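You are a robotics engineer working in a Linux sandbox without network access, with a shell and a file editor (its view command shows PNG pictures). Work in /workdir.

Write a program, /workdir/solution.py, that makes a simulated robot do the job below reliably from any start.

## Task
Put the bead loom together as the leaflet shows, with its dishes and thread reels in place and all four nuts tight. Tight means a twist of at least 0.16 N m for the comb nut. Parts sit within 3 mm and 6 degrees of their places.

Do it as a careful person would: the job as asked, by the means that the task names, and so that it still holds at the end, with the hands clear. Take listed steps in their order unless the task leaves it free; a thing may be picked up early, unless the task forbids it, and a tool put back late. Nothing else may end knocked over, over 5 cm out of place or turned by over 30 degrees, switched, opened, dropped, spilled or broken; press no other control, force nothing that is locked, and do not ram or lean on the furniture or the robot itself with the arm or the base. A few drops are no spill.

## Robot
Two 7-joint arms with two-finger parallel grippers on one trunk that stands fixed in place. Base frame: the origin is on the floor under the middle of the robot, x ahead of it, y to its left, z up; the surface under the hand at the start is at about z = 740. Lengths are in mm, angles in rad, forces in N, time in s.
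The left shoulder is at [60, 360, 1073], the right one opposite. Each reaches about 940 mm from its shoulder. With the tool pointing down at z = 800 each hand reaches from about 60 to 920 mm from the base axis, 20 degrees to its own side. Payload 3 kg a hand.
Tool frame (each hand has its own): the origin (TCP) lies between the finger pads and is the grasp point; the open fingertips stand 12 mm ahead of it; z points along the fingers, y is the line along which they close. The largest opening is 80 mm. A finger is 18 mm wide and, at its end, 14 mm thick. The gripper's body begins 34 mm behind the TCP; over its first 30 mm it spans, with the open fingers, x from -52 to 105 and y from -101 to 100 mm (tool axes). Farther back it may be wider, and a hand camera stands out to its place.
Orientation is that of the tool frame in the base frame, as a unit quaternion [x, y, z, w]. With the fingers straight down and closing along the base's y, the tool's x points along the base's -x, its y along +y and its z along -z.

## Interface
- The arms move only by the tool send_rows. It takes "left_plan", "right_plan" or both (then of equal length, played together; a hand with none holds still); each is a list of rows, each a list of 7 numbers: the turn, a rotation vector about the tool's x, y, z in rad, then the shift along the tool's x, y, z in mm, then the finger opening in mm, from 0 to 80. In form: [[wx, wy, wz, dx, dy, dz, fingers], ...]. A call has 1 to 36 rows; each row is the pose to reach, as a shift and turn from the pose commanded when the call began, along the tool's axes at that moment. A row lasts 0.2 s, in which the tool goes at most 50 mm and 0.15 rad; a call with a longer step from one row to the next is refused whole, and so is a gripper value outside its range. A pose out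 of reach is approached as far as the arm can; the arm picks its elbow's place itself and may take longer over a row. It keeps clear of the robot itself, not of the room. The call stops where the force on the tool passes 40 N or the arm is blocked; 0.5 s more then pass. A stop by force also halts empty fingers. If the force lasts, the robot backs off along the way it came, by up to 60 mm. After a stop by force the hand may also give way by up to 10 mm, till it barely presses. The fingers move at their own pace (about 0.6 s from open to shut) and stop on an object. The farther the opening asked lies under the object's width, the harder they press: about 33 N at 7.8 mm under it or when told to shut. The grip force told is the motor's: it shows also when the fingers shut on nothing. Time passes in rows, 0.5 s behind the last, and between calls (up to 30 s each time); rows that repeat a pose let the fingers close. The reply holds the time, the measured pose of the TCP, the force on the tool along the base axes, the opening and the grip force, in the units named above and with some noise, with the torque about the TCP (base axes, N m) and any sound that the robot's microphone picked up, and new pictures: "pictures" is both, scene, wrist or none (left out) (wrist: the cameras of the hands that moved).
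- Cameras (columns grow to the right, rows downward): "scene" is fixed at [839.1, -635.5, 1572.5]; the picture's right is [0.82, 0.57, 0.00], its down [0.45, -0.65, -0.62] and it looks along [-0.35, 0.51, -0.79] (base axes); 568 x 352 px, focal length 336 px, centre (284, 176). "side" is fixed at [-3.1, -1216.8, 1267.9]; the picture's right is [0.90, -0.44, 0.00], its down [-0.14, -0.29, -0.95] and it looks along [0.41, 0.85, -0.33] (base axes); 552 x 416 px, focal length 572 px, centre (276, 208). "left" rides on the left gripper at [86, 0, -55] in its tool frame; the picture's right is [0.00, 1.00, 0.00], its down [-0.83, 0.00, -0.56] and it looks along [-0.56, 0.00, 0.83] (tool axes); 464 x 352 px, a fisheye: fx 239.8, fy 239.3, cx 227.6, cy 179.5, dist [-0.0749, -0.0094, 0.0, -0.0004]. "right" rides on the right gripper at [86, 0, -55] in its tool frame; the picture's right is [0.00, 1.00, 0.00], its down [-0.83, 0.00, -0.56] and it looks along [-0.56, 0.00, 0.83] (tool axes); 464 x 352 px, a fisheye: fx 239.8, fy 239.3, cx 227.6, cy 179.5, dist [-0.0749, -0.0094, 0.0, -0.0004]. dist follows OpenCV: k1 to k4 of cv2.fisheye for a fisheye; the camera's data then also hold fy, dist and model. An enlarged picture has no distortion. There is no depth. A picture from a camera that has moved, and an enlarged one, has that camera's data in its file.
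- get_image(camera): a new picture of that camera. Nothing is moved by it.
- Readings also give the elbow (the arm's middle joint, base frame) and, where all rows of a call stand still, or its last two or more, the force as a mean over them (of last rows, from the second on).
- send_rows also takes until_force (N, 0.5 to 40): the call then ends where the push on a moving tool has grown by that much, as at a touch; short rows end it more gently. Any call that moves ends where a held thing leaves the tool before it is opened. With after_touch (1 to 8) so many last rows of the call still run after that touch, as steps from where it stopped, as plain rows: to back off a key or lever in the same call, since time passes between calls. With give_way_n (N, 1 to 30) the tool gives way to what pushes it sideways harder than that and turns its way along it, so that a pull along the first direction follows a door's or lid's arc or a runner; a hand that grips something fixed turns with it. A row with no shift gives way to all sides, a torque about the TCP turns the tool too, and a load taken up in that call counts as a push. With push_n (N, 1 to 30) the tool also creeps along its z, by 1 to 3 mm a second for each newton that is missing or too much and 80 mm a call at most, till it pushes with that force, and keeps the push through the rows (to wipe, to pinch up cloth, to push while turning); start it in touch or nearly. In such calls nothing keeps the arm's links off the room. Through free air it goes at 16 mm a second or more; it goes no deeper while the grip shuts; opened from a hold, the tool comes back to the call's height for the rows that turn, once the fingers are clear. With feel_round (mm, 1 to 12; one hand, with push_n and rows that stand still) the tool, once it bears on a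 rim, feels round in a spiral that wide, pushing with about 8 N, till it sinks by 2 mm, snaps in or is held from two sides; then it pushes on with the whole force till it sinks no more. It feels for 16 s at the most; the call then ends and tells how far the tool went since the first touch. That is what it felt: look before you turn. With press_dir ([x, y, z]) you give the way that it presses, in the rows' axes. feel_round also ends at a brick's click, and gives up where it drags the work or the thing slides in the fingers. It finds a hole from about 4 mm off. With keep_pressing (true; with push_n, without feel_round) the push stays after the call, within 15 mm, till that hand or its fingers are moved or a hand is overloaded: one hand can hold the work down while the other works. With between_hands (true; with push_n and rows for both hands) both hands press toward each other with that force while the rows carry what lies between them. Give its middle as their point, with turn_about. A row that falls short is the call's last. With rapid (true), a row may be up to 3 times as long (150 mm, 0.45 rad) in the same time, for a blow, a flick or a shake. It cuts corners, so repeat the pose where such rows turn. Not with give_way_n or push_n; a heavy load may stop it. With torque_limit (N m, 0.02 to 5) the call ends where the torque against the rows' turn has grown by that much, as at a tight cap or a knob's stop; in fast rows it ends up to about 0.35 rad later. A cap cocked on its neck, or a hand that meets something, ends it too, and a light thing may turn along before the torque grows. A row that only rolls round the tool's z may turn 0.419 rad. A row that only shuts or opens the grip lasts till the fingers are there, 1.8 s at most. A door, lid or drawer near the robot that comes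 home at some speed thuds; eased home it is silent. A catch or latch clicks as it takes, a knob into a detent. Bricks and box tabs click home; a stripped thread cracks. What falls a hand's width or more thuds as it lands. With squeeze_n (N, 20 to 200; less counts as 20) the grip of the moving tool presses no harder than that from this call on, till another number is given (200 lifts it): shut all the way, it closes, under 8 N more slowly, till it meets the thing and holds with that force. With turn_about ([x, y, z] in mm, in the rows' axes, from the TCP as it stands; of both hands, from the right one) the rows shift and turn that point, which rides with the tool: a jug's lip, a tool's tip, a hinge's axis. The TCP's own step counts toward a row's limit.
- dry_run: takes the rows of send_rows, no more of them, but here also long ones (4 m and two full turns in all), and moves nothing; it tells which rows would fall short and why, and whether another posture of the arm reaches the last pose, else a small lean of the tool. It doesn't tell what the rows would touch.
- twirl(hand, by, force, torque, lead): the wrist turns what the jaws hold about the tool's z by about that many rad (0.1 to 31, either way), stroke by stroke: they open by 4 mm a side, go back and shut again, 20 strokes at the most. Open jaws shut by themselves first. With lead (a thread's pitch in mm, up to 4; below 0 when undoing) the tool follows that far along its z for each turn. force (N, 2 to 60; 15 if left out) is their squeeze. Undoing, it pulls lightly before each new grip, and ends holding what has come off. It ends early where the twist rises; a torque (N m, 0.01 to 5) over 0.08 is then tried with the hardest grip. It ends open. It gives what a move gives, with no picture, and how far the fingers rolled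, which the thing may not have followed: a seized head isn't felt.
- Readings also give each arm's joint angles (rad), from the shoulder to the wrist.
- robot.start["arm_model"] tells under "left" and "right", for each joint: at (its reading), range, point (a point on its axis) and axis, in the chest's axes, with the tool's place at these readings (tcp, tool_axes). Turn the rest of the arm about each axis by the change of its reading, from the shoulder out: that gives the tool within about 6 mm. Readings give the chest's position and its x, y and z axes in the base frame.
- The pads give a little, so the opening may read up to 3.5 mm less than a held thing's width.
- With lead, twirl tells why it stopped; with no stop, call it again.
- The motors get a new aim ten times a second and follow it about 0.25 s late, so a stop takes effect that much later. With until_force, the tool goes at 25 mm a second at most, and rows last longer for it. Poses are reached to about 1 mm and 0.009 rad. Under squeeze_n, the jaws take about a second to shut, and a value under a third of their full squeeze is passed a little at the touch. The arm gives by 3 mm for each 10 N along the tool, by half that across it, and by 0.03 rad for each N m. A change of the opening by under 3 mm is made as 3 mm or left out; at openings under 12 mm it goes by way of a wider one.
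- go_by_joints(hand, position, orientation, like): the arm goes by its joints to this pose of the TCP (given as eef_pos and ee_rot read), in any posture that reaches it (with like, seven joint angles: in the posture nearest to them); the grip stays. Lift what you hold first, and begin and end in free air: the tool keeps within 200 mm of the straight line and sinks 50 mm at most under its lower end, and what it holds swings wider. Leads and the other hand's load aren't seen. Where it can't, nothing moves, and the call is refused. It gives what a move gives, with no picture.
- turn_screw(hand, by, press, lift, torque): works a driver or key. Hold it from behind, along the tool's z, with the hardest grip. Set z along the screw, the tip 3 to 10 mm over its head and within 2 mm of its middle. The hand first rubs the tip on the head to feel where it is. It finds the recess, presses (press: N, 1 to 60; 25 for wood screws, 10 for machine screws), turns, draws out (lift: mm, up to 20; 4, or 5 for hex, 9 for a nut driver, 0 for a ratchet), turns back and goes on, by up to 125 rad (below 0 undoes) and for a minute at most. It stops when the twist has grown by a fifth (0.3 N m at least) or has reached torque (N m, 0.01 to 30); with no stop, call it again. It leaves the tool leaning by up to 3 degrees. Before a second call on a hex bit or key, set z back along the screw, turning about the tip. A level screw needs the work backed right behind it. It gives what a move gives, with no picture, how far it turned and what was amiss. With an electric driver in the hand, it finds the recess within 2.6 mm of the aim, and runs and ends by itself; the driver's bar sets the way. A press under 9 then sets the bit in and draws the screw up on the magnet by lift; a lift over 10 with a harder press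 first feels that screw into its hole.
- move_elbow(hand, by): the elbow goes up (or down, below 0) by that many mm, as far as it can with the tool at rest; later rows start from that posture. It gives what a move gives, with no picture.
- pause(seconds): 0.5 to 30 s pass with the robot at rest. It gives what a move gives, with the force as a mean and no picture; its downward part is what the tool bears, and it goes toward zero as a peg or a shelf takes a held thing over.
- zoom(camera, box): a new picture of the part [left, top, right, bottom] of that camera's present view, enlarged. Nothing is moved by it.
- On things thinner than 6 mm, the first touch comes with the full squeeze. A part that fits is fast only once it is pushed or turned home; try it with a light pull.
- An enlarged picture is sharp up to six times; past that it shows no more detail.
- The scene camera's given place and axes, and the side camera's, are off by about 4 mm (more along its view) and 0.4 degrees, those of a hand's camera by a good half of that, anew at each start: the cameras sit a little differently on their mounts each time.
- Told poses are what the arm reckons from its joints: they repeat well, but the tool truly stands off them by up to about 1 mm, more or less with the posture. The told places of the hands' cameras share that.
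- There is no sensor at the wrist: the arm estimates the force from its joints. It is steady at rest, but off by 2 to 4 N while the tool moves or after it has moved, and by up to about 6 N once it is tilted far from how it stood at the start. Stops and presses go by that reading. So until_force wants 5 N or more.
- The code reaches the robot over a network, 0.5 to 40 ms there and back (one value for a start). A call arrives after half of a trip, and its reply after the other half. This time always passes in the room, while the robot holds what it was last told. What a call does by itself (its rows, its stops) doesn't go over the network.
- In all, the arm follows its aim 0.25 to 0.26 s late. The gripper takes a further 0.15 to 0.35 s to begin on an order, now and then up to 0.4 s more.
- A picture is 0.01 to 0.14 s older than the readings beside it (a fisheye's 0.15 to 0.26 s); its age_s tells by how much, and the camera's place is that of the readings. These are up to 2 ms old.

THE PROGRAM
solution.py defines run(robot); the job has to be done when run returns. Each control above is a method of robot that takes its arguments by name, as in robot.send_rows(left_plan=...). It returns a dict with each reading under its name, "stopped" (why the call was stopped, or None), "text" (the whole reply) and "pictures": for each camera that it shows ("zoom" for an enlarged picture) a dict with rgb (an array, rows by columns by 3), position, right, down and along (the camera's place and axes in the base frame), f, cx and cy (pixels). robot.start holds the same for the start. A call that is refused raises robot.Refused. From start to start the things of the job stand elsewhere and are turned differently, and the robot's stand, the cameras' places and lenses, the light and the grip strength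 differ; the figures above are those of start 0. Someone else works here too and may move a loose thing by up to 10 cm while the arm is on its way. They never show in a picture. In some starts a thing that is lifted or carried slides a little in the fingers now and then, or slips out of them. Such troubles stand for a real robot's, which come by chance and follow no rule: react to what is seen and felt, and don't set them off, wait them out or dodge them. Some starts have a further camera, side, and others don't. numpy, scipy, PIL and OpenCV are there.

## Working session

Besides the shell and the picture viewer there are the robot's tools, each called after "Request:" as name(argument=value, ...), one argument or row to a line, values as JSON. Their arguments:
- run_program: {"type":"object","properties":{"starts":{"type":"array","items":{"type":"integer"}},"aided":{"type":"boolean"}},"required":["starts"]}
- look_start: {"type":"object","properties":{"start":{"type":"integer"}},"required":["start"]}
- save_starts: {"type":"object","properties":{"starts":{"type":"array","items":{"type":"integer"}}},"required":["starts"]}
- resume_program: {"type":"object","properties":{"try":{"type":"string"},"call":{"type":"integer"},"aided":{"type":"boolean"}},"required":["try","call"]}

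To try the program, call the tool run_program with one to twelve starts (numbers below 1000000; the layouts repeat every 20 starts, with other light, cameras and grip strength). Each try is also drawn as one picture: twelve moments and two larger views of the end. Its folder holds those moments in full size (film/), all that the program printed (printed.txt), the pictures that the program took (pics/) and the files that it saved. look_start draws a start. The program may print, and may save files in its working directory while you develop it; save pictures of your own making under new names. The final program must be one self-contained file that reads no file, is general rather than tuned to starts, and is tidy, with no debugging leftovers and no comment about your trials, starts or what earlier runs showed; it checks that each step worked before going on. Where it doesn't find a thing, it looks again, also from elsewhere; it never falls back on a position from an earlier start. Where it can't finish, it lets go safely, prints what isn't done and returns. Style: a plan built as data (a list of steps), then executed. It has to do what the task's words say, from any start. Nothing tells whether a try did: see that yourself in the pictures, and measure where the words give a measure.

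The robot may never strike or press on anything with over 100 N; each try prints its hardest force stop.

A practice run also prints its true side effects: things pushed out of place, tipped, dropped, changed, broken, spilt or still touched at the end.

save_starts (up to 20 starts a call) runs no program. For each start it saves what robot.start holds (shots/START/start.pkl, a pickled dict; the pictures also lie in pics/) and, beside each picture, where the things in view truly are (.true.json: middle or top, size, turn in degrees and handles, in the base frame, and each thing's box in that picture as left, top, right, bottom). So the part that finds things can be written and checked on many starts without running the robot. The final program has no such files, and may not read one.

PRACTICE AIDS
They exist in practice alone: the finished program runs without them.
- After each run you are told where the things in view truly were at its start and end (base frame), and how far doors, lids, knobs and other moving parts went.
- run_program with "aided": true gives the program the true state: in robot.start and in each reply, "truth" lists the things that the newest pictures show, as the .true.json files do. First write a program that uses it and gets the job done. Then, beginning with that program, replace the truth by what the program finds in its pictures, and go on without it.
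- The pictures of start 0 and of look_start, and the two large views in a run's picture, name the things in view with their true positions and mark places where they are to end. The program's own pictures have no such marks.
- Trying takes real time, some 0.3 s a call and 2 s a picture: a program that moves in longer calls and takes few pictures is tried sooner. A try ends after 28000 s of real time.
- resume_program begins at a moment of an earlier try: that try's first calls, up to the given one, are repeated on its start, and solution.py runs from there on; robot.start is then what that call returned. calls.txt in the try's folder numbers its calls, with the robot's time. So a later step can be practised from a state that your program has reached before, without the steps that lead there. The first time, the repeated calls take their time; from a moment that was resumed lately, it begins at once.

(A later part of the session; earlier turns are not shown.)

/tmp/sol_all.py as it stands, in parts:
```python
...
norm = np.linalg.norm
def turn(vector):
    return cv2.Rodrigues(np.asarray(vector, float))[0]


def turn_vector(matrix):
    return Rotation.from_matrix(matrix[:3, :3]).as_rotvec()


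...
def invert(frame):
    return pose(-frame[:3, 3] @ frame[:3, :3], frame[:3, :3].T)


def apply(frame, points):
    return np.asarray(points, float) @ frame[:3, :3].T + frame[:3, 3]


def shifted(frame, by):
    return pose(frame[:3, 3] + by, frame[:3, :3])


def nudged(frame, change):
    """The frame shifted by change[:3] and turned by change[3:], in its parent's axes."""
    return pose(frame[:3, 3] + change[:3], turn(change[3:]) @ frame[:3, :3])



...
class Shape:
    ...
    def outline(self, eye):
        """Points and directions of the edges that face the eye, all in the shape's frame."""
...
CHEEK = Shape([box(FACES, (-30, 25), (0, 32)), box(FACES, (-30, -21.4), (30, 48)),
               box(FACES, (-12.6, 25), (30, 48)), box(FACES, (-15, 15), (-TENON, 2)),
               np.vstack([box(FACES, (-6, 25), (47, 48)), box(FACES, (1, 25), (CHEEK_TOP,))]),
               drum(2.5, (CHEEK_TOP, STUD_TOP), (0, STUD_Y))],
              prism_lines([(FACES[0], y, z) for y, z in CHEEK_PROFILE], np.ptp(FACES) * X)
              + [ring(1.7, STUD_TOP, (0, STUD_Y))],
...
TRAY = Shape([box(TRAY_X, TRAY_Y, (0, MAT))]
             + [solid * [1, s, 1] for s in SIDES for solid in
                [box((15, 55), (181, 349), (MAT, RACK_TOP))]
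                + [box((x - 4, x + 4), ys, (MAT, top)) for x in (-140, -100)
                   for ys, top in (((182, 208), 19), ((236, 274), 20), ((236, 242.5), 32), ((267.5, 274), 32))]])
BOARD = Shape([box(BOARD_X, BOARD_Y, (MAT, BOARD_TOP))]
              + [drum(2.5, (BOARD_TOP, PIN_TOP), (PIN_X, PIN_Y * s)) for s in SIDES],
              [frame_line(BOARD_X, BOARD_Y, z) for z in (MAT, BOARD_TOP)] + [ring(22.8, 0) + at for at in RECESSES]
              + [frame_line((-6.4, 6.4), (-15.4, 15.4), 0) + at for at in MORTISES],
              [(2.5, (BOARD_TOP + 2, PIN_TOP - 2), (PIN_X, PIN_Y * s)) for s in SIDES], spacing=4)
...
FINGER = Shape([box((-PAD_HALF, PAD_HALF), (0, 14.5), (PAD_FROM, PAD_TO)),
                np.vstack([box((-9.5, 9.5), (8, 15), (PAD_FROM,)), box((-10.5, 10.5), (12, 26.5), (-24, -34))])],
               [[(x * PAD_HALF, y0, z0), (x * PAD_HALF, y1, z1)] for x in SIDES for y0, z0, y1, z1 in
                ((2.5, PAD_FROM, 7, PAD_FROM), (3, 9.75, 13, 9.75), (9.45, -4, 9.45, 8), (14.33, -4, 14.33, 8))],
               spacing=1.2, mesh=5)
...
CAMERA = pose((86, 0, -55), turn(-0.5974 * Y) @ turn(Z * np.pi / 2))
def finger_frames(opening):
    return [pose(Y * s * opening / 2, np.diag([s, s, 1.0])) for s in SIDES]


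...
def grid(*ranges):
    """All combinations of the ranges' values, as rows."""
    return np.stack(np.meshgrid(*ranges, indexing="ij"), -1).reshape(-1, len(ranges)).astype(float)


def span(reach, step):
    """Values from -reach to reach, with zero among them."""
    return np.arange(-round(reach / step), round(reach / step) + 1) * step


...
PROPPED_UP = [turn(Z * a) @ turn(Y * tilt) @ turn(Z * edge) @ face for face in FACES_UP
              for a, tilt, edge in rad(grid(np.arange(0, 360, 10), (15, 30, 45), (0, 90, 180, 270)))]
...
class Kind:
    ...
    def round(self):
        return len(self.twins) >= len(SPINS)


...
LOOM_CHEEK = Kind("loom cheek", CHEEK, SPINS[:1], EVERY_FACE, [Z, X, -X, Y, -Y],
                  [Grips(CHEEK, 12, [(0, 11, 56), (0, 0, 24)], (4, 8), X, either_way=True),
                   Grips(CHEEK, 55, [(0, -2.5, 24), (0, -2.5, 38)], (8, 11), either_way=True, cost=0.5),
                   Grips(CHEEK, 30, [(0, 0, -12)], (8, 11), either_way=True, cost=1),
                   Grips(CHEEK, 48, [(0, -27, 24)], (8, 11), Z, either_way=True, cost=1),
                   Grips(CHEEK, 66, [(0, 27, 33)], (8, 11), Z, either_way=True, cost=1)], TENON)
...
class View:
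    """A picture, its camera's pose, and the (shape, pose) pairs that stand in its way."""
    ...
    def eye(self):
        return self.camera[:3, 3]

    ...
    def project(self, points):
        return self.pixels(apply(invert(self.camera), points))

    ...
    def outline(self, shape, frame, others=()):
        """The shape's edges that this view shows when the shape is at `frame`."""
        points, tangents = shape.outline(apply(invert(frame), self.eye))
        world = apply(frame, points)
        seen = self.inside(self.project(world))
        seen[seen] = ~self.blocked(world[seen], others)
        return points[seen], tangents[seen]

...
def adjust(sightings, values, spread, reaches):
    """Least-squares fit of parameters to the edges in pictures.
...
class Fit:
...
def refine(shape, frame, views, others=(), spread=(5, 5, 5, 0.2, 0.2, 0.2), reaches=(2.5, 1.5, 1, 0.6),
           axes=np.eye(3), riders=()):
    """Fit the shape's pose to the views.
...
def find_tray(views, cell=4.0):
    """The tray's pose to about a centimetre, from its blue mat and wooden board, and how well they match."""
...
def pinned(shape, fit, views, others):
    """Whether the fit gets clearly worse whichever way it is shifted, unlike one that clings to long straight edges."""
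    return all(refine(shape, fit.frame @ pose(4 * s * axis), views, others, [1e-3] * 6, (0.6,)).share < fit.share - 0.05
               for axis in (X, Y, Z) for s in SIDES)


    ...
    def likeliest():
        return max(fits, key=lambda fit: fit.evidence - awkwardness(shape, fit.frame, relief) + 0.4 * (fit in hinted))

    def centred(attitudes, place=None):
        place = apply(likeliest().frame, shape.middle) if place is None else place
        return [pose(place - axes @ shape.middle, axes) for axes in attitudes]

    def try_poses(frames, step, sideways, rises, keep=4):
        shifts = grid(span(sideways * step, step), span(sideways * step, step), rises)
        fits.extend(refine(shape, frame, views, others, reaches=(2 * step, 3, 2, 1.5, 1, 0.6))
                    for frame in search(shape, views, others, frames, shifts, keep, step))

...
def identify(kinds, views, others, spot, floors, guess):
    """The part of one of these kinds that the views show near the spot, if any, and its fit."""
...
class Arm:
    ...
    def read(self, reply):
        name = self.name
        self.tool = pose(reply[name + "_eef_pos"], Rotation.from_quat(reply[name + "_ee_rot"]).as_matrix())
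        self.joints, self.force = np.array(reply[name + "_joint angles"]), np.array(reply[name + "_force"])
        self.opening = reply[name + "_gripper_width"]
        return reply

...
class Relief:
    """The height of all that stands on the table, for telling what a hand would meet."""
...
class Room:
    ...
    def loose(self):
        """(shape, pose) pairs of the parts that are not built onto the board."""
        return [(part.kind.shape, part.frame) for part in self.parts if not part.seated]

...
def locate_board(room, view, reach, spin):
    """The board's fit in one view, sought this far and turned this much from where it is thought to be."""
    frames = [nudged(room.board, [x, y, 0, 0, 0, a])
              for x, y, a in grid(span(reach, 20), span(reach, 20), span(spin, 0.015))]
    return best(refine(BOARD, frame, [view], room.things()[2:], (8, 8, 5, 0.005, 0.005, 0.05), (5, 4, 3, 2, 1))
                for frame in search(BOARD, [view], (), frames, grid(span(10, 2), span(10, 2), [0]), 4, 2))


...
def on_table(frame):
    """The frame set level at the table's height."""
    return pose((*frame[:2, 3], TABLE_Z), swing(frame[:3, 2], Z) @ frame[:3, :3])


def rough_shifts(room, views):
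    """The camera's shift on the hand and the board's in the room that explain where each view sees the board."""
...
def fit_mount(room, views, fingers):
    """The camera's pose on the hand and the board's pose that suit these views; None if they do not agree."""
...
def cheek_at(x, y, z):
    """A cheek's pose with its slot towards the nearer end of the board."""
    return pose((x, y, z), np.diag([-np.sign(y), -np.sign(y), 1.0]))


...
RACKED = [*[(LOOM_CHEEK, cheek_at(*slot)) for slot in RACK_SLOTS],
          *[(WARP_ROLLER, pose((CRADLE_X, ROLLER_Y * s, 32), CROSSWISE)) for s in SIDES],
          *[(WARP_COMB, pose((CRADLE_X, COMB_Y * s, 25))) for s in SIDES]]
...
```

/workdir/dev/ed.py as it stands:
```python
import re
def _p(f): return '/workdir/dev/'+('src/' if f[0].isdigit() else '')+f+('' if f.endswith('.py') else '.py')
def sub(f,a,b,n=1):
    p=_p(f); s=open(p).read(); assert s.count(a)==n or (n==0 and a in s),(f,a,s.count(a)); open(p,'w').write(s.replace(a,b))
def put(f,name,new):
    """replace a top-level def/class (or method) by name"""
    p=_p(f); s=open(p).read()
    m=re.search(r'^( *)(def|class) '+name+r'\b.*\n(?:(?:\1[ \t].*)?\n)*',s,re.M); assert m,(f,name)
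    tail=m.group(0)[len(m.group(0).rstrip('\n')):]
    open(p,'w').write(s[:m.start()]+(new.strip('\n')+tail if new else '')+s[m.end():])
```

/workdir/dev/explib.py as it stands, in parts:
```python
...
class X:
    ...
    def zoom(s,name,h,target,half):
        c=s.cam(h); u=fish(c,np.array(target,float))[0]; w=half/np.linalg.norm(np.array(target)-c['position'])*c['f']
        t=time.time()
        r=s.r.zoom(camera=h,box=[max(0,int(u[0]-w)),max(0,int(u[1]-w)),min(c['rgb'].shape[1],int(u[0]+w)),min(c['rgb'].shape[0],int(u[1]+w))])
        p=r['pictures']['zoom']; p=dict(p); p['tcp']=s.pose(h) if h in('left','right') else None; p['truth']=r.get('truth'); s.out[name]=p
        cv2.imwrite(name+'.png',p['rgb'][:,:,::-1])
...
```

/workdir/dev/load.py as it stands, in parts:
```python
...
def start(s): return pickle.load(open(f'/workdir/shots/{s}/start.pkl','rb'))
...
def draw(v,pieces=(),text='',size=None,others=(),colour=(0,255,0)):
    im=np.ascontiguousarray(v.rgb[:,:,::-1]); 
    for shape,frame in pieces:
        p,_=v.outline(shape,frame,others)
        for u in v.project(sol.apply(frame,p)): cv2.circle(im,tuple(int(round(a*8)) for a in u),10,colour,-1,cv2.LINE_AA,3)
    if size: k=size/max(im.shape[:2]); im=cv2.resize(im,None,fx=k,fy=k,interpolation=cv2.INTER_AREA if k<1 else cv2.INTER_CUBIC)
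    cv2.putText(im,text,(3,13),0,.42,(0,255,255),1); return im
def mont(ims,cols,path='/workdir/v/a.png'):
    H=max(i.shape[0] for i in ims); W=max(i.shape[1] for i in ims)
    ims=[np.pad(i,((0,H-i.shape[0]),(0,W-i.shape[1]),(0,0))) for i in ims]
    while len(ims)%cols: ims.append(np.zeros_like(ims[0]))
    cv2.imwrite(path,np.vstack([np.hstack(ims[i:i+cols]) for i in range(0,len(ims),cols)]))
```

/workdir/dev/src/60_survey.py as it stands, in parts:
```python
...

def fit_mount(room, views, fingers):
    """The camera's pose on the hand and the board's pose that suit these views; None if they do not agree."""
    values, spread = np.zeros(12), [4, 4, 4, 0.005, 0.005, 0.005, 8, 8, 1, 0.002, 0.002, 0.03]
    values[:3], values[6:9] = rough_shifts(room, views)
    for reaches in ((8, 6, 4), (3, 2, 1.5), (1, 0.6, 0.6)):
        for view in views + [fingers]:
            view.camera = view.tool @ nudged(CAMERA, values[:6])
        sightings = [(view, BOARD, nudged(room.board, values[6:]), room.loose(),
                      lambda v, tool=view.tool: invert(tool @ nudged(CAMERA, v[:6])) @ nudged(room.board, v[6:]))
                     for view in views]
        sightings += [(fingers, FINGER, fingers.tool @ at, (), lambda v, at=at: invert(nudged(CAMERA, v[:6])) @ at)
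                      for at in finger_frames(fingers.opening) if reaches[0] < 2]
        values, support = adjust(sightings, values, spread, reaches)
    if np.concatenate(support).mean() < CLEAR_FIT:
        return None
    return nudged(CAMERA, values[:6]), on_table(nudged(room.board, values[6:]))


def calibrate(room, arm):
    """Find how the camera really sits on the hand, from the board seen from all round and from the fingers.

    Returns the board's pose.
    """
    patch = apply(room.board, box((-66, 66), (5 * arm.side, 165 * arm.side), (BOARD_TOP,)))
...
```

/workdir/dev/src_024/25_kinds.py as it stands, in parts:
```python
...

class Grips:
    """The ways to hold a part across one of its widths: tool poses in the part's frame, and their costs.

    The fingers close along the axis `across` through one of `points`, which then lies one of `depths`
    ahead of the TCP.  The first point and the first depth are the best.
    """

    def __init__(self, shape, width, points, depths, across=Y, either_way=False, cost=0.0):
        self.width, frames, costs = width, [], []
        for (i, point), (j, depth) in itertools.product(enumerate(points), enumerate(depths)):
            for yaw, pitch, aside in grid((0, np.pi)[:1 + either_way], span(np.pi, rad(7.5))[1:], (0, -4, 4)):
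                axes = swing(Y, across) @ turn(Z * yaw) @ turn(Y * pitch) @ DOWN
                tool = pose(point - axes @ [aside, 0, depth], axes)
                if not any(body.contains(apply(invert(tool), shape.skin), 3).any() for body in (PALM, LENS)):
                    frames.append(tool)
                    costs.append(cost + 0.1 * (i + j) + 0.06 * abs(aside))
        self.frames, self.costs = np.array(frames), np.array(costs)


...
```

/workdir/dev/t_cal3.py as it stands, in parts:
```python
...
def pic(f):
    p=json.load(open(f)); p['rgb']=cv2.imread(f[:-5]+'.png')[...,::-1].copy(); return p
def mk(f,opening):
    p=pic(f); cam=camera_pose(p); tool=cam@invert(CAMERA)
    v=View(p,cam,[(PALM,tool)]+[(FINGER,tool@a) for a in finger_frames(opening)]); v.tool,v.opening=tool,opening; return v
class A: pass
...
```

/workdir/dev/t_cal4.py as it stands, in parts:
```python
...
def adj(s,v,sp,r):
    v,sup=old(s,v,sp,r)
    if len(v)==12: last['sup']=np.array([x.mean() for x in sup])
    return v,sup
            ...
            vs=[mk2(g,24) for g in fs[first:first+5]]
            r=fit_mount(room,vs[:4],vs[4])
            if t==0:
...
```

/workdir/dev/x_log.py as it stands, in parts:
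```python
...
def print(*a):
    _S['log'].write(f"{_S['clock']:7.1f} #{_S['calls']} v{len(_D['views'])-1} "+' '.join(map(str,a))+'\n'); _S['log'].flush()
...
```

```bash
cd /workdir/dev; cat > _e.py <<'E'
from ed import *
put('60_survey','fit_mount','''def fit_mount(room, views, fingers):
    """The camera's pose on the hand and the board's pose that suit these views; None if they do not agree."""
    def fitted(start, reaches):
        for view in views + [fingers]:
            view.camera = view.tool @ nudged(CAMERA, start[:6])
        sightings = [(view, BOARD, nudged(room.board, start[6:]), room.loose(),
                      lambda v, tool=view.tool: invert(tool @ nudged(CAMERA, v[:6])) @ nudged(room.board, v[6:]))
                     for view in views]
        sightings += [(fingers, FINGER, fingers.tool @ at, (), lambda v, at=at: invert(nudged(CAMERA, v[:6])) @ at)
                      for at in finger_frames(fingers.opening) if reaches[0] < 2]
        return adjust(sightings, start, [4, 4, 4, 0.005, 0.005, 0.005, 8, 8, 1, 0.002, 0.002, 0.03], reaches)

    camera, board = rough_shifts(room, views)
    values = np.r_[camera, 0, 0, 0, board, 0, 0, 0]
    for reaches in ((8, 6, 4), (3, 2, 1.5)):
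        values = fitted(values, reaches)[0]
    both_lower = np.r_[Z, 0, 0, 0, -Z, 0, 0, 0]  # only the fingers tell this change from none
    values, support = max((fitted(values + depth * both_lower, (1, 0.6, 0.6)) for depth in span(1.2, 1.2)),
                          key=lambda result: np.concatenate(result[1]).mean())
    if min(edges.mean() for edges in support[:len(views)]) < 0.45:
        return None
    return nudged(CAMERA, values[:6]), on_table(nudged(room.board, values[6:]))
''')
E
python _e.py
python - <<'E'
s=open('/workdir/dev/t_cal4.py').read()
s=s.replace("if len(v)==12: last['sup']=np.array([x.mean() for x in sup])","if len(v)==12 and r[0]==8: last['m']=0\n    if len(v)==12 and r[0]<2 and np.concatenate(sup).mean()>last['m']: last['m']=np.concatenate(sup).mean(); last['sup']=np.array([x.mean() for x in sup])")
open('/workdir/dev/t_cal4.py','w').write(s)
E
export OMP_NUM_THREADS=1; (python t_cal4.py 3 $(cd ../runs; ls -d 024_*) > /tmp/c1.txt 2>&1 &) ; timeout 560 python t_cal4.py 3 $(cd ../runs; ls -d 025_* | grep -v 131) > /tmp/c2.txt 2>&1; sleep 40; cat /tmp/c1.txt /tmp/c2.txt | cut -c5-
```

```text
start120 1 [ 2.36  0.18 -0.37  0.19 -0.21 -0.12] [0.92 0.75 0.89 0.87 0.89 0.92] | fails 0 worst [0.05 0.29 0.02 0.05 0.01 0.1 ] 0.75
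start120 6 [-1.61 -0.25  3.19  0.09  0.05 -0.03] [0.97 0.79 0.96 0.89 0.9  0.9 ] | fails 0 worst [0.15 0.14 0.   0.03 0.05 0.05] 0.79
start121 1 [-0.37 -1.73 -0.46  0.07  0.13 -0.22] [0.95 0.8  0.96 0.95 0.89 0.68] | fails 0 worst [0.13 0.36 0.   0.07 0.04 0.12] 0.69
start121 6 [ 0.85 -3.78  0.19  0.08  0.03  0.08] [0.96 0.86 0.95 0.94 0.9  0.89] | fails 0 worst [0.17 0.14 0.01 0.03 0.06 0.05] 0.84
start122 1 [-2.5  -0.55  3.88 -0.01 -0.06  0.06] [0.93 0.83 0.93 0.88 0.93 0.96] | fails 0 worst [0.16 0.2  0.03 0.01 0.05 0.12] 0.82
start122 6 [ 1.6   0.62 -0.7   0.25  0.1   0.07] [0.96 0.89 0.97 0.96 0.95 0.94] | fails 0 worst [0.07 0.19 0.04 0.03 0.02 0.07] 0.88
start123 1 [-0.33 -1.13  1.68 -0.09 -0.13 -0.04] [0.95 0.8  0.93 0.89 0.88 0.9 ] | fails 0 worst [0.14 0.14 0.01 0.01 0.04 0.08] 0.78
start123 6 [ 2.02 -3.29 -0.84  0.07  0.08 -0.26] [0.96 0.86 0.97 0.94 0.94 0.96] | fails 0 worst [0.06 0.25 0.01 0.04 0.02 0.09] 0.85
start124 1 [ 3.24 -0.23 -4.12 -0.16 -0.19 -0.03] [0.91 0.73 0.89 0.89 0.92 0.89] | fails 0 worst [0.28 0.35 0.02 0.01 0.09 0.25] 0.59
start124 6 [-2.41 -0.42  3.63 -0.08 -0.06 -0.1 ] [0.92 0.73 0.91 0.86 0.85 0.84] | fails 0 worst [0.19 0.17 0.01 0.02 0.06 0.08] 0.73
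start125 1 [-0.51  1.04  2.84  0.22 -0.15 -0.14] [0.94 0.79 0.93 0.87 0.87 0.93] | fails 0 worst [0.2  0.2  0.05 0.02 0.06 0.1 ] 0.76
start125 6 [-0.33 -1.2   1.34 -0.18  0.07 -0.23] [0.92 0.8  0.93 0.91 0.89 0.95] | fails 0 worst [0.08 0.37 0.01 0.05 0.02 0.15] 0.80
start126 1 [-1.39  1.25 -1.29  0.13 -0.12  0.02] [0.97 0.85 0.95 0.97 0.86 0.84] | fails 0 worst [0.18 0.19 0.03 0.02 0.05 0.09] 0.79
start126 6 [ 0.37 -2.34 -0.02  0.08 -0.11  0.14] [0.95 0.78 0.96 0.96 0.56 0.9 ] | fails 0 worst [0.09 0.52 0.01 0.13 0.03 0.04] 0.51
start127 1 [ 0.2  -1.69 -1.83  0.09  0.1   0.49] [0.95 0.56 0.95 0.93 0.92 0.89] | fails 0 worst [0.26 0.23 0.02 0.04 0.08 0.11] 0.53
start127 6 [-1.29 -1.16  0.4   0.19 -0.02 -0.17] [0.96 0.84 0.97 0.95 0.59 0.91] | fails 0 worst [0.13 0.67 0.   0.18 0.04 0.06] 0.59
start128 1 [0.25 1.3  3.56 0.06 0.09 0.02] [0.86 0.75 0.87 0.85 0.86 0.89] | fails 0 worst [0.26 0.29 0.01 0.05 0.09 0.12] 0.74
start128 6 [ 0.18  0.48  1.12 -0.13  0.27  0.01] [0.97 0.79 0.97 0.84 0.95 0.94] | fails 0 worst [0.09 0.16 0.   0.01 0.03 0.09] 0.78
start129 1 [-0.92 -3.45  0.95 -0.02  0.02  0.05] [0.94 0.78 0.93 0.91 0.57 0.84] | fails 0 worst [0.16 0.61 0.02 0.14 0.05 0.1 ] 0.53
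start129 6 [-0.55 -0.06  2.42  0.03 -0.05  0.14] [0.97 0.79 0.96 0.94 0.96 0.86] | fails 0 worst [0.09 0.12 0.01 0.02 0.03 0.08] 0.76
start130 1 [ 0.26  0.02 -0.28  0.19 -0.03 -0.09] [0.96 0.81 0.96 0.95 0.94 0.92] | fails 0 worst [0.06 0.18 0.01 0.03 0.02 0.08] 0.80
start130 6 [-1.66  3.31  0.42  0.28 -0.02 -0.18] [0.95 0.81 0.95 0.94 0.84 0.88] | fails 0 worst [0.15 0.13 0.   0.03 0.05 0.06] 0.78
start132 1 [ 2.6   0.36 -1.89 -0.2   0.19 -0.03] [0.96 0.63 0.96 0.89 0.97 0.94] | fails 0 worst [0.31 0.26 0.01 0.03 0.09 0.12] 0.60
start132 6 [-2.1  -1.2   1.41  0.05  0.17 -0.17] [0.95 0.76 0.95 0.93 0.9  0.93] | fails 0 worst [0.15 0.12 0.   0.02 0.05 0.05] 0.76
start133 1 [-0.92  0.01  1.39 -0.31  0.2  -0.03] [0.96 0.81 0.96 0.97 0.85 0.78] | fails 0 worst [0.13 0.21 0.02 0.04 0.04 0.08] 0.78
start133 6 [-0.95  0.53 -0.65 -0.17 -0.18 -0.07] [0.96 0.8  0.97 0.95 0.59 0.96] | fails 0 worst [0.2  0.21 0.02 0.02 0.06 0.11] 0.52
start134 1 [-3.03 -0.67  2.93  0.01  0.04  0.18] [0.96 0.79 0.96 0.92 0.94 0.97] | fails 0 worst [0.12 0.16 0.01 0.01 0.04 0.09] 0.79
start134 6 [ 0.48  0.39 -2.09  0.05 -0.06  0.28] [0.95 0.79 0.95 0.92 0.93 0.88] | fails 0 worst [0.05 0.16 0.01 0.03 0.02 0.07] 0.79
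start135 1 [-0.48 -1.56  0.98  0.06 -0.13 -0.15] [0.9  0.73 0.91 0.86 0.71 0.71] | fails 0 worst [0.24 0.39 0.03 0.06 0.08 0.19] 0.58
start135 6 [ 1.33 -0.69 -0.59 -0.04  0.01 -0.05] [0.9  0.84 0.96 0.96 0.87 0.86] | fails 0 worst [0.2  0.18 0.04 0.02 0.06 0.09] 0.82
start136 1 [-1.91  1.87  1.28 -0.02  0.01 -0.44] [0.9  0.8  0.95 0.91 0.97 0.87] | fails 0 worst [0.13 0.16 0.01 0.03 0.04 0.07] 0.78
start136 6 [ 0.38  1.62 -1.87 -0.11 -0.13  0.09] [0.92 0.78 0.91 0.78 0.85 0.92] | fails 0 worst [0.13 0.25 0.02 0.03 0.04 0.12] 0.78
start137 1 [-0.16  0.27  3.84  0.03  0.2  -0.08] [0.93 0.79 0.94 0.9  0.85 0.84] | fails 0 worst [0.11 0.17 0.01 0.02 0.04 0.09] 0.78
start137 6 [ 1.89 -2.13  0.52  0.21  0.04  0.06] [0.95 0.72 0.94 0.95 0.83 0.91] | fails 0 worst [0.22 0.16 0.01 0.04 0.07 0.06] 0.68
start138 1 [-0.65  0.55  0.07  0.06  0.07  0.02] [0.98 0.8  0.97 0.97 0.64 0.76] | fails 0 worst [0.2  0.42 0.02 0.11 0.06 0.06] 0.42
start138 6 [ 1.27 -0.37 -0.17  0.05  0.2  -0.23] [0.95 0.82 0.94 0.94 0.74 0.6 ] | fails 0 worst [0.2  0.3  0.03 0.1  0.06 0.15] 0.40
start139 1 [-2.33 -1.4   2.76 -0.05  0.09 -0.05] [0.97 0.87 0.98 0.97 0.97 0.71] | fails 0 worst [0.13 0.27 0.01 0.06 0.04 0.06] 0.69
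start139 6 [-0.81  0.07 -0.03  0.1  -0.01 -0.04] [0.95 0.72 0.95 0.91 0.78 0.86] | fails 0 worst [0.17 0.17 0.02 0.02 0.05 0.08] 0.70
```

View /workdir/runs/025_start139/film.png

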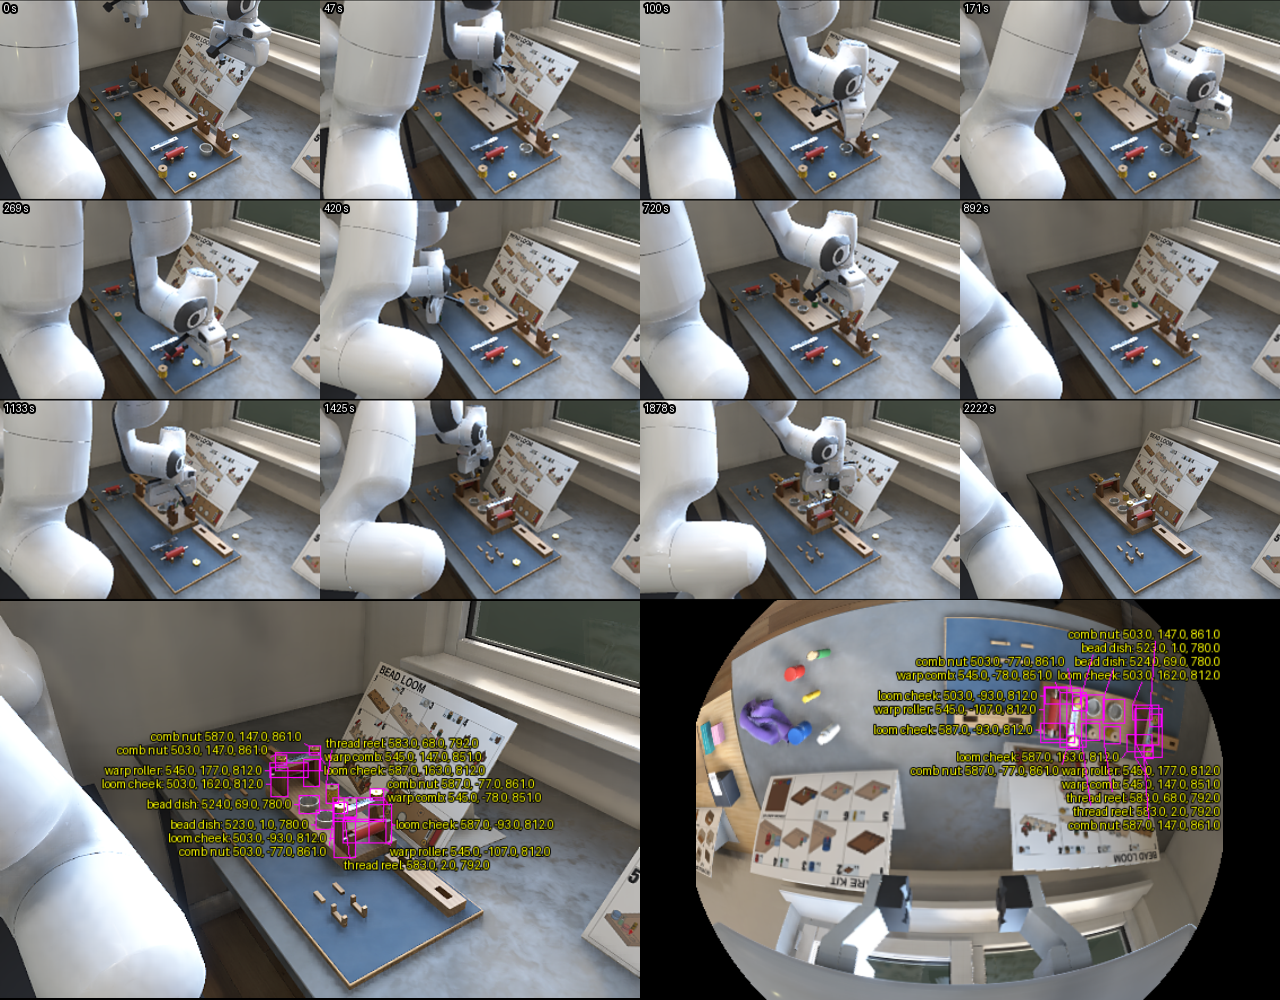

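```bash
cd /workdir; python - <<'E'
import cv2,numpy as np,glob,json
run='runs/025_start139'
T=[float(l.split()[1]) for l in open(run+'/calls.txt') if l.split()[-1]=='zoom']
fs=sorted(glob.glob(run+'/pics/*zoom.png'),key=lambda f:int(f.split('/')[-1].split('_')[0]))
print(len(T),len(fs))
sel=[(t,f) for t,f in zip(T,fs) if 520<t<1075]
print(len(sel))
def fit(t,f,w=150):
    i=cv2.imread(f); s=w/max(i.shape[:2]); i=cv2.resize(i,None,fx=s,fy=s,interpolation=cv2.INTER_AREA); o=np.zeros((w,w,3),np.uint8); o[:i.shape[0],:i.shape[1]]=i[:w,:w]
    cv2.putText(o,f"{t:.0f} {f.split('/')[-1][:4]}",(2,11),0,.38,(0,255,255),1); return o
ims=[fit(*a) for a in sel]
while len(ims)%11: ims.append(ims[0]*0)
cv2.imwrite('v/a.png',np.vstack([np.hstack(ims[k:k+11]) for k in range(0,len(ims),11)]))
E
```

```text
192 192
58
```

View /workdir/v/a.png

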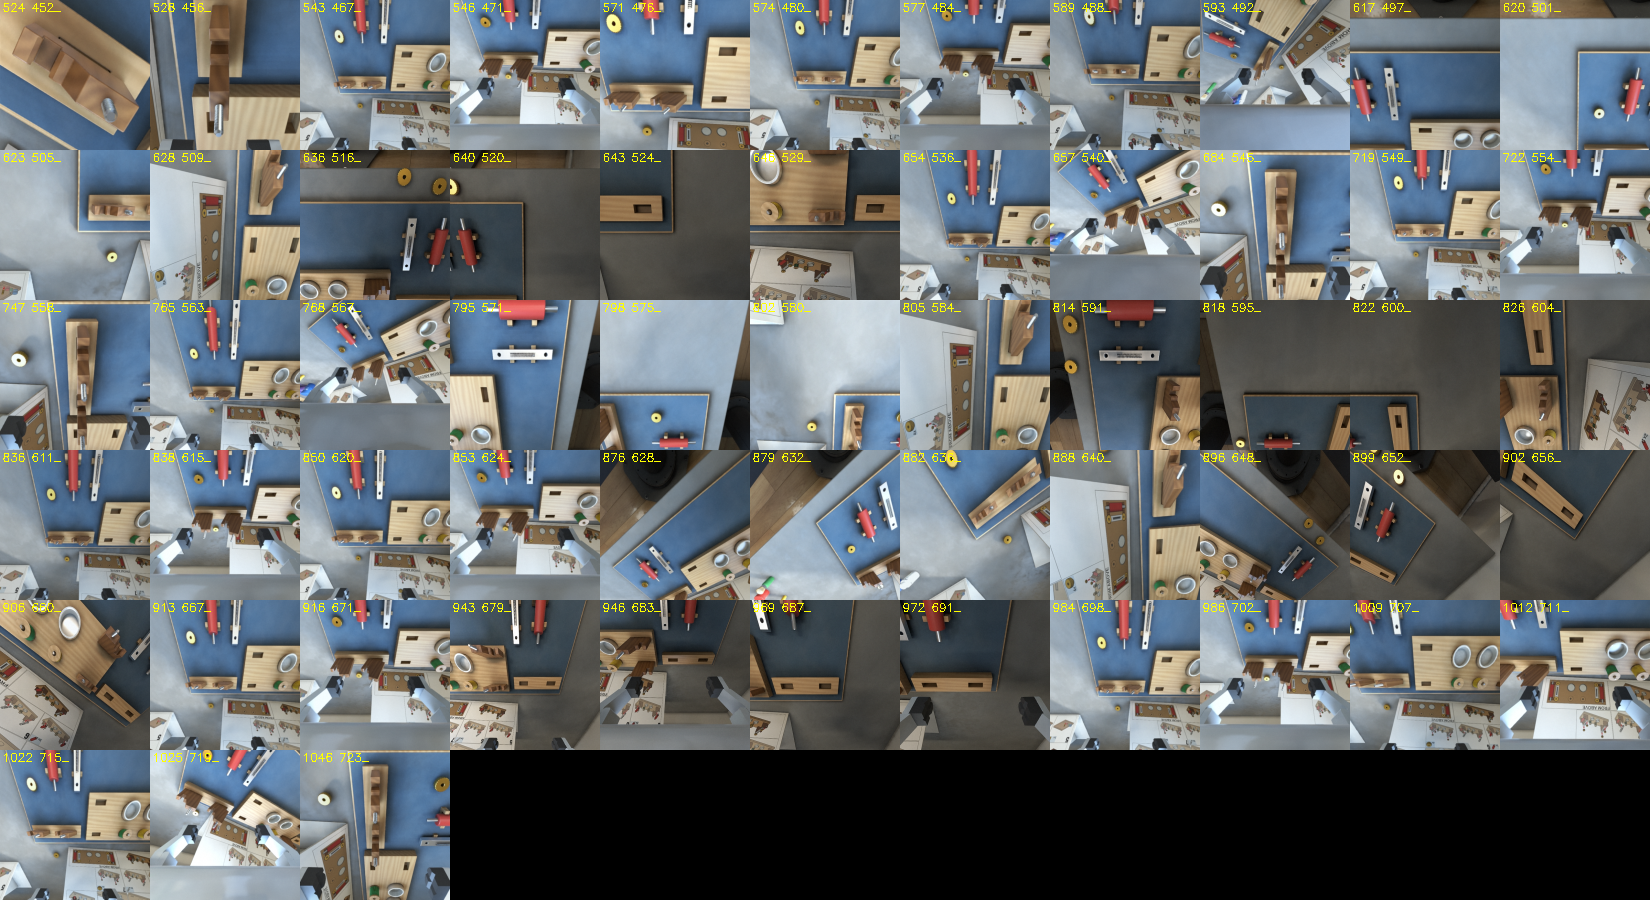

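```bash
cd /workdir/dev; cat > t_d11.py <<'E'
from t_cal3 import *
np.set_printoptions(precision=2,suppress=True,linewidth=220)
def setup(run):
    fs=sorted(glob.glob(f'/workdir/runs/{run}/pics/*zoom.json'),key=lambda f:int(f.split('/')[-1].split('_')[0]))
    tray,m=find_tray([View(pic(f)) for f in glob.glob(f'/workdir/runs/{run}/pics/000_*.json')])
    room=A(); room.things=lambda:[None,None]+room.loose(); room.loose=lambda:[(k.shape,room.board@p) for k,p in RACKED]
    room.board=tray; room.board=on_table(locate_board(room,mk(fs[0],80),40,0.12).frame); mounts={}
    for first in (1,6):
        vs=[mk(g,24) for g in fs[first:first+5]]; side=1 if vs[0].eye[1]>room.board[1,3] else -1
        mounts[side],room.board=fit_mount(room,vs[:4],vs[4])
    def view(n,side,o=80):
        v=mk(f'/workdir/runs/{run}/pics/{n:03d}_zoom.json',o); v.camera=v.tool@mounts[side]; return v
    return room.board,view
if __name__=='__main__':
    B,view=setup('025_start139')
    others=[(TRAY,B),(BOARD,B),(CHEEK,B@cheek_at(35,-315,32))]
    home=B@cheek_at(35,-215,32); ims=[]
    for ns in ((467,471),(467,471,476),(480,484),(488,492),(536,540),(536,540,545),(549,554),(549,554,558),(715,719),(715,719,723)):
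        vs=[view(n,-1) for n in ns]; spot=home[:3,3]*[1,1,0]+[0,0,784]
        p,f=identify([LOOM_CHEEK],vs,others,spot,[748,776],None)
        g=refine(CHEEK,home,vs,others)
        print(ns,f'share {f.share:.2f}',(invert(home)@f.frame)[:3,3],np.degrees(turn_vector(invert(home)@f.frame)),f'| from home {g.share:.2f}',(invert(home)@g.frame)[:3,3],np.degrees(turn_vector(invert(home)@g.frame)),pinned(CHEEK,g,vs,others),[round(v.focal/norm(v.eye-home[:3,3]),2) for v in vs])
        if len(ims)<6 and len(ns)==3:
            for v in vs:
                im=draw(v,[],''); c=v.project(apply(g.frame,CHEEK.middle)).astype(int); k=3
                im=cv2.resize(im,None,fx=k,fy=k,interpolation=cv2.INTER_CUBIC); pts,_=v.outline(CHEEK,g.frame,others)
                for u in v.project(apply(g.frame,pts)): cv2.circle(im,tuple(int(a) for a in (u+.5)*k),1,(0,255,0),-1)
                im=np.pad(im,((250,250),(250,250),(0,0))); ims.append(im[c[1]*k:c[1]*k+500,c[0]*k:c[0]*k+500])
    mont(ims,3)
E
OMP_NUM_THREADS=1 python t_d11.py
```

```text
(467, 471) share 0.00 [79.32 26.46 14.19] [-67.06 -75.3   67.18] | from home 0.35 [-0.9  -1.43 -0.96] [-1.29  2.25 -2.06] False [np.float64(0.76), np.float64(0.97)]
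(467, 471, 476) share 0.52 [10.58 19.68 -7.  ] [ 70.36  68.59 -70.36] | from home 0.26 [ 0.33 -0.08 -0.93] [-0.25  0.01  0.44] False [np.float64(0.76), np.float64(0.97), np.float64(1.41)]
(480, 484) share 0.00 [  4.74 -79.94   4.73] [-69.17  69.36  69.17] | from home 0.33 [-1.99 -0.46 -1.23] [-1.2   2.67 -1.21] False [np.float64(0.76), np.float64(1.0)]
(488, 492) share 0.57 [  5.56 -20.28  -3.88] [17.15 -0.62 -1.69] | from home 0.40 [-0.03  1.94 -0.9 ] [ 2.25 -0.71 -2.07] False [np.float64(0.74), np.float64(0.83)]
(536, 540) share 0.00 [-2.55 42.82 -5.46] [-72.59 -63.86  63.86] | from home 0.32 [-1.38 -0.9   0.91] [-1.02  2.97 -0.48] False [np.float64(0.72), np.float64(0.77)]
(536, 540, 545) share 0.00 [19.08 74.78  0.48] [90.    0.02  0.02] | from home 0.36 [-0.35 -2.25 -0.27] [-2.36  0.38  0.5 ] False [np.float64(0.72), np.float64(0.77), np.float64(1.68)]
(549, 554) share 0.00 [84.24 21.7  14.35] [-56.54 -81.85  44.21] | from home 0.32 [-0.55  0.64  1.29] [ 0.55 -0.49  0.86] False [np.float64(0.76), np.float64(0.98)]
(549, 554, 558) share 0.69 [-0.17 -2.56  9.19] [19.46  0.33  0.64] | from home 0.42 [-0.26  0.5   0.36] [0.18 0.04 0.75] False [np.float64(0.76), np.float64(0.98), np.float64(1.7)]
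(715, 719) share 0.00 [ 20.46 -11.17  33.5 ] [ -4.18 165.36  40.6 ] | from home 0.32 [ 0.86  1.2  -0.33] [ 0.96 -0.47 -0.72] False [np.float64(0.76), np.float64(0.88)]
(715, 719, 723) share 0.72 [-0.78 -2.67  9.48] [19.46  0.85  0.66] | from home 0.40 [ 1.02 -0.28 -0.22] [-0.7  -0.63 -1.56] False [np.float64(0.76), np.float64(0.88), np.float64(1.46)]
```

View /workdir/v/a.png

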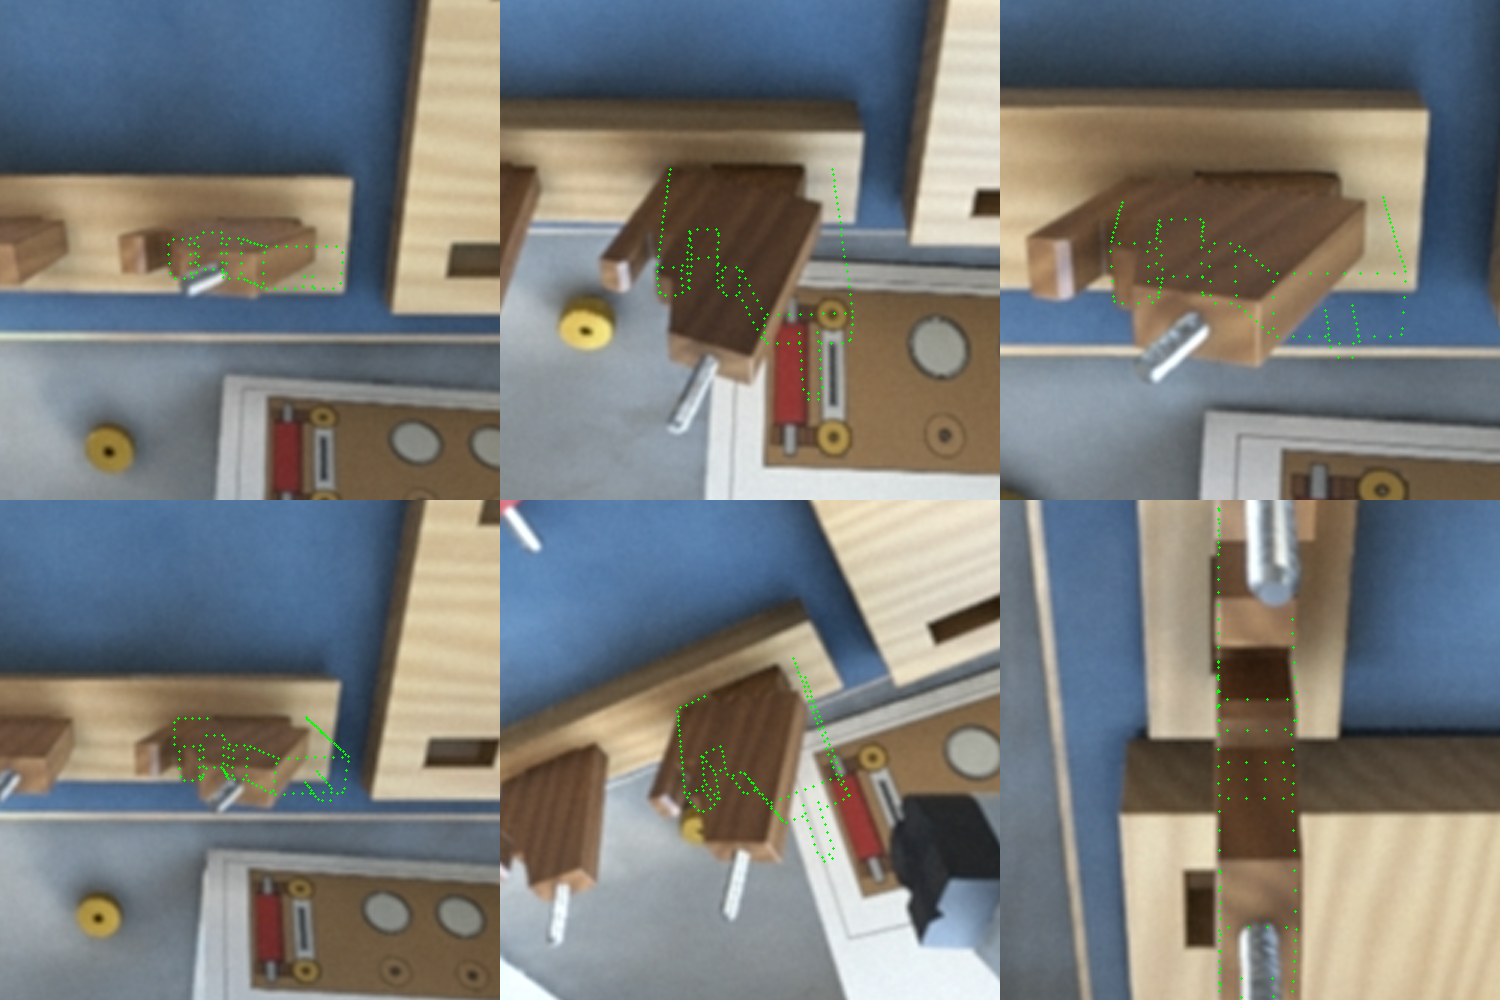

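```bash
cd /workdir/dev; cat t_d10.py; grep -n "def fit_near" -A 36 src/35_find.py | tail -22
```

```text
"""replay all recorded identifications with the present code; print those that differ"""
from load import *; from sol import *
from multiprocessing import Pool
K={k.name:k for k in (BEAD_DISH,YELLOW_REEL,GREEN_REEL,COMB_NUT,LOOM_CHEEK,WARP_ROLLER,WARP_COMB)}
def one(run):
    D=pickle.load(open(f'runs/{run}/out.pkl','rb')); out=[]; seen=set()
    for n,v in enumerate(D['views']):
        I=v.get('ident')
        if not I: continue
        E=[e for e in D['events'] if e[0].startswith('id') and e[1][-1]==n][0]; old=float(E[0].split()[1])
        key=(tuple((I['spot'][:2]/6).round()),I['n'])
        if not E[2] or old<0.45 or key in seen: continue
        seen.add(key)
        kinds=[K[k] for k in set(I['kinds']) if K[k].shape is getattr(sol,E[2][0][0])]
        views=[unpack(D['views'][i]) for i in range(n-I['n']+1,n+1)]; others=[(getattr(sol,k),f) for k,f in I['others']]
        guess=Part(K[I['guess'][0]],I['guess'][1]) if I.get('guess') else None
        p,f=identify(kinds,views,others,I['spot'],I['floors'],guess); shape=kinds[0].shape; o=E[2][0][1]
        pin=f.share-max(refine(shape,f.frame@pose(4*s*a),views,others,[1e-3]*6,(0.6,)).share for a in (X,Y,Z) for s in SIDES)
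        d=norm(apply(f.frame,shape.middle)-apply(o,shape.middle)); t=np.degrees(angle(f.frame[:3,2],o[:3,2]))
        out.append((E[2][0][0],f.share,pin))
        if (old>.6)!=(f.share>.6) or old>.6 and (d>1.5 or t>6 and (t<174 or len(kinds[0].twins)!=48)): print(run,n,kinds[0].name,f'old {old:.2f} new {f.share:.2f} pin {pin:.2f} d {d:.1f} t {t:.0f}',f.frame[:3,3].round(),flush=True)
    return out
if __name__=='__main__':
    runs=sorted(os.path.basename(p) for a in sys.argv[1:] for p in glob.glob(f'runs/{a}*'))
    with Pool(2) as p: R=sum(p.map(one,runs,1),[])
    for k in sorted({r[0] for r in R}):
        a=np.array([r[1:] for r in R if r[0]==k and r[1]>.6]); print(k,len(a),'share',np.sort(a[:,0])[:4],'pin',np.sort(a[:,1])[:4],np.median(a[:,1]).round(2))
113-                    for frame in search(shape, views, others, frames, shifts, keep, step))
114-
115-    shape, cell, relief = kind.shape, max(2.4, kind.shape.radius / 15), Relief(others)
116-    hinted = [refine(shape, frame, views, others) for frame in hints]
117-    fits = list(hinted)
118-    for floor in np.arange(floors[1], floors[0] - 1, -44):
119-        frames = [shifted(frame, Z * (floor - apply(frame, shape.corners)[:, 2].min()))
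120-                  for frame in centred(kind.attitudes, spot)]
121-        try_poses(frames, cell, 9, np.arange(4, -min(floor - floors[0], 40) - 1, -4))
122-    try_poses(centred(kind.attitudes), cell / 2, 4, span(4, 2))
123-    if not kind.round and 0.45 < likeliest().share < 0.78:
124-        try_poses(centred(PROPPED_UP), cell, 7, span(20, 4), 8)
125-    fits += [refine(shape, likeliest().frame @ pose(Z * rise) @ OVER, views, others) for rise in (0, 4)]
126-    fit = levelled(kind, likeliest(), views, others)
127-    credible = awkwardness(shape, fit.frame, relief) < IMPOSSIBLE and pinned(shape, fit, views, others)
128-    return Fit(right_way_round(kind, fit.frame, views, others), fit.support * credible)
129-
130-
131-def tint_of(shape, frame, views, others):
132-    """The colour, green or yellow, that the views show on the shape at `frame`; or None."""
133-    points = apply(frame, shape.skin)
134-    masks = tints(np.vstack([view.colours(points[None])[0][~view.blocked(points, [(shape, frame), *others])]
```

```bash
cd /workdir/dev; cat > _e.py <<'E'
from ed import *
sub('35_find','''    shape, cell, relief = kind.shape, max(2.4, kind.shape.radius / 15), Relief(others)
    hinted = [refine(shape, frame, views, others) for frame in hints]
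    fits = list(hinted)
    for floor in np.arange(floors[1], floors[0] - 1, -44):
        frames = [shifted(frame, Z * (floor - apply(frame, shape.corners)[:, 2].min()))
                  for frame in centred(kind.attitudes, spot)]
        try_poses(frames, cell, 9, np.arange(4, -min(floor - floors[0], 40) - 1, -4))
    try_poses(centred(kind.attitudes), cell / 2, 4, span(4, 2))
    if not kind.round and 0.45 < likeliest().share < 0.78:
        try_poses(centred(PROPPED_UP), cell, 7, span(20, 4), 8)
''','''    def try_on_ground(attitudes, keep=4):
        for floor in np.arange(floors[1], floors[0] - 1, -44):
            frames = [shifted(frame, Z * (floor - apply(frame, shape.corners)[:, 2].min()))
                      for frame in centred(attitudes, spot)]
            try_poses(frames, cell, 9, np.arange(4, -min(floor - floors[0], 40) - 1, -4), keep)

    shape, cell, relief = kind.shape, max(2.4, kind.shape.radius / 15), Relief(others)
    hinted = [refine(shape, frame, views, others) for frame in hints]
    fits = list(hinted)
    try_on_ground(kind.attitudes)
    try_poses(centred(kind.attitudes), cell / 2, 4, span(4, 2))
    if not kind.round and likeliest().share < 0.78:
        try_on_ground(PROPPED_UP, 8)
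        try_poses(centred([tip @ likeliest().frame[:3, :3] for tip in TIPS]), cell / 2, 4, span(8, 2))
''')
sub('25_kinds','''

class Grips:''','''TIPS = [turn(vector) for vector in grid(*[span(0.2, 0.1)] * 3)]


class Grips:''')
E
python _e.py; cat > t_d12.py <<'E'
from t_d11 import *; import time
from multiprocessing import Pool
B,view=setup('025_start139')
others=[(TRAY,B),(BOARD,B),(CHEEK,B@cheek_at(35,-315,32))]; home=B@cheek_at(35,-215,32)
def one(ns):
    t=time.time(); vs=[view(n,-1) for n in ns]; spot=home[:3,3]*[1,1,0]+[np.random.uniform(-15,15),np.random.uniform(-20,20),784]
    p,f=identify([LOOM_CHEEK],vs,others,spot,[736,776],None)
    print(ns,f'share {f.share:.2f}',(invert(home)@f.frame)[:3,3],np.degrees(turn_vector(invert(home)@f.frame)),f'{time.time()-t:.0f}s',flush=True)
with Pool(2) as p: p.map(one,((467,471),(467,471,476),(480,484),(488,492),(536,540),(536,540,545),(549,554),(563,567),(611,615),(620,624),(667,671),(715,719)),1)
E
OMP_NUM_THREADS=1 python t_d12.py
```

```text
(467, 471) share 0.71 [-1.25 -2.38  8.74] [20.52  1.55  0.22] 16s
(467, 471, 476) share 0.72 [ 0.86 -2.53  8.8 ] [19.79 -0.35 -0.14] 25s
(480, 484) share 0.70 [ 0.75 -2.28  9.53] [19.73 -0.73 -0.95] 18s
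(488, 492) share 0.71 [-0.41 -2.27  9.39] [19.41  0.3  -0.37] 17s
(536, 540) share 0.77 [-0.01 -2.18  9.09] [20.05  0.13  0.77] 17s
(549, 554) share 0.68 [ 0.77 -2.37  9.25] [20.17 -0.78 -0.8 ] 18s
(536, 540, 545) share 0.75 [ 0.29 -2.52  9.24] [19.5   0.04  0.96] 27s
(563, 567) share 0.76 [ 0.73 -2.4   8.48] [20.11 -0.22  0.58] 17s
(611, 615) share 0.72 [ 1.74 -2.94  8.29] [19.84 -1.   -1.15] 17s
(620, 624) share 0.72 [ 1.52 -2.9   8.25] [19.64 -0.88 -0.74] 18s
(667, 671) share 0.72 [ 0.68 -2.38  8.81] [20.05 -0.32 -0.55] 18s
(715, 719) share 0.00 [-17.52 -28.29  73.45] [ -0.83 173.48  39.9 ] 18s
```

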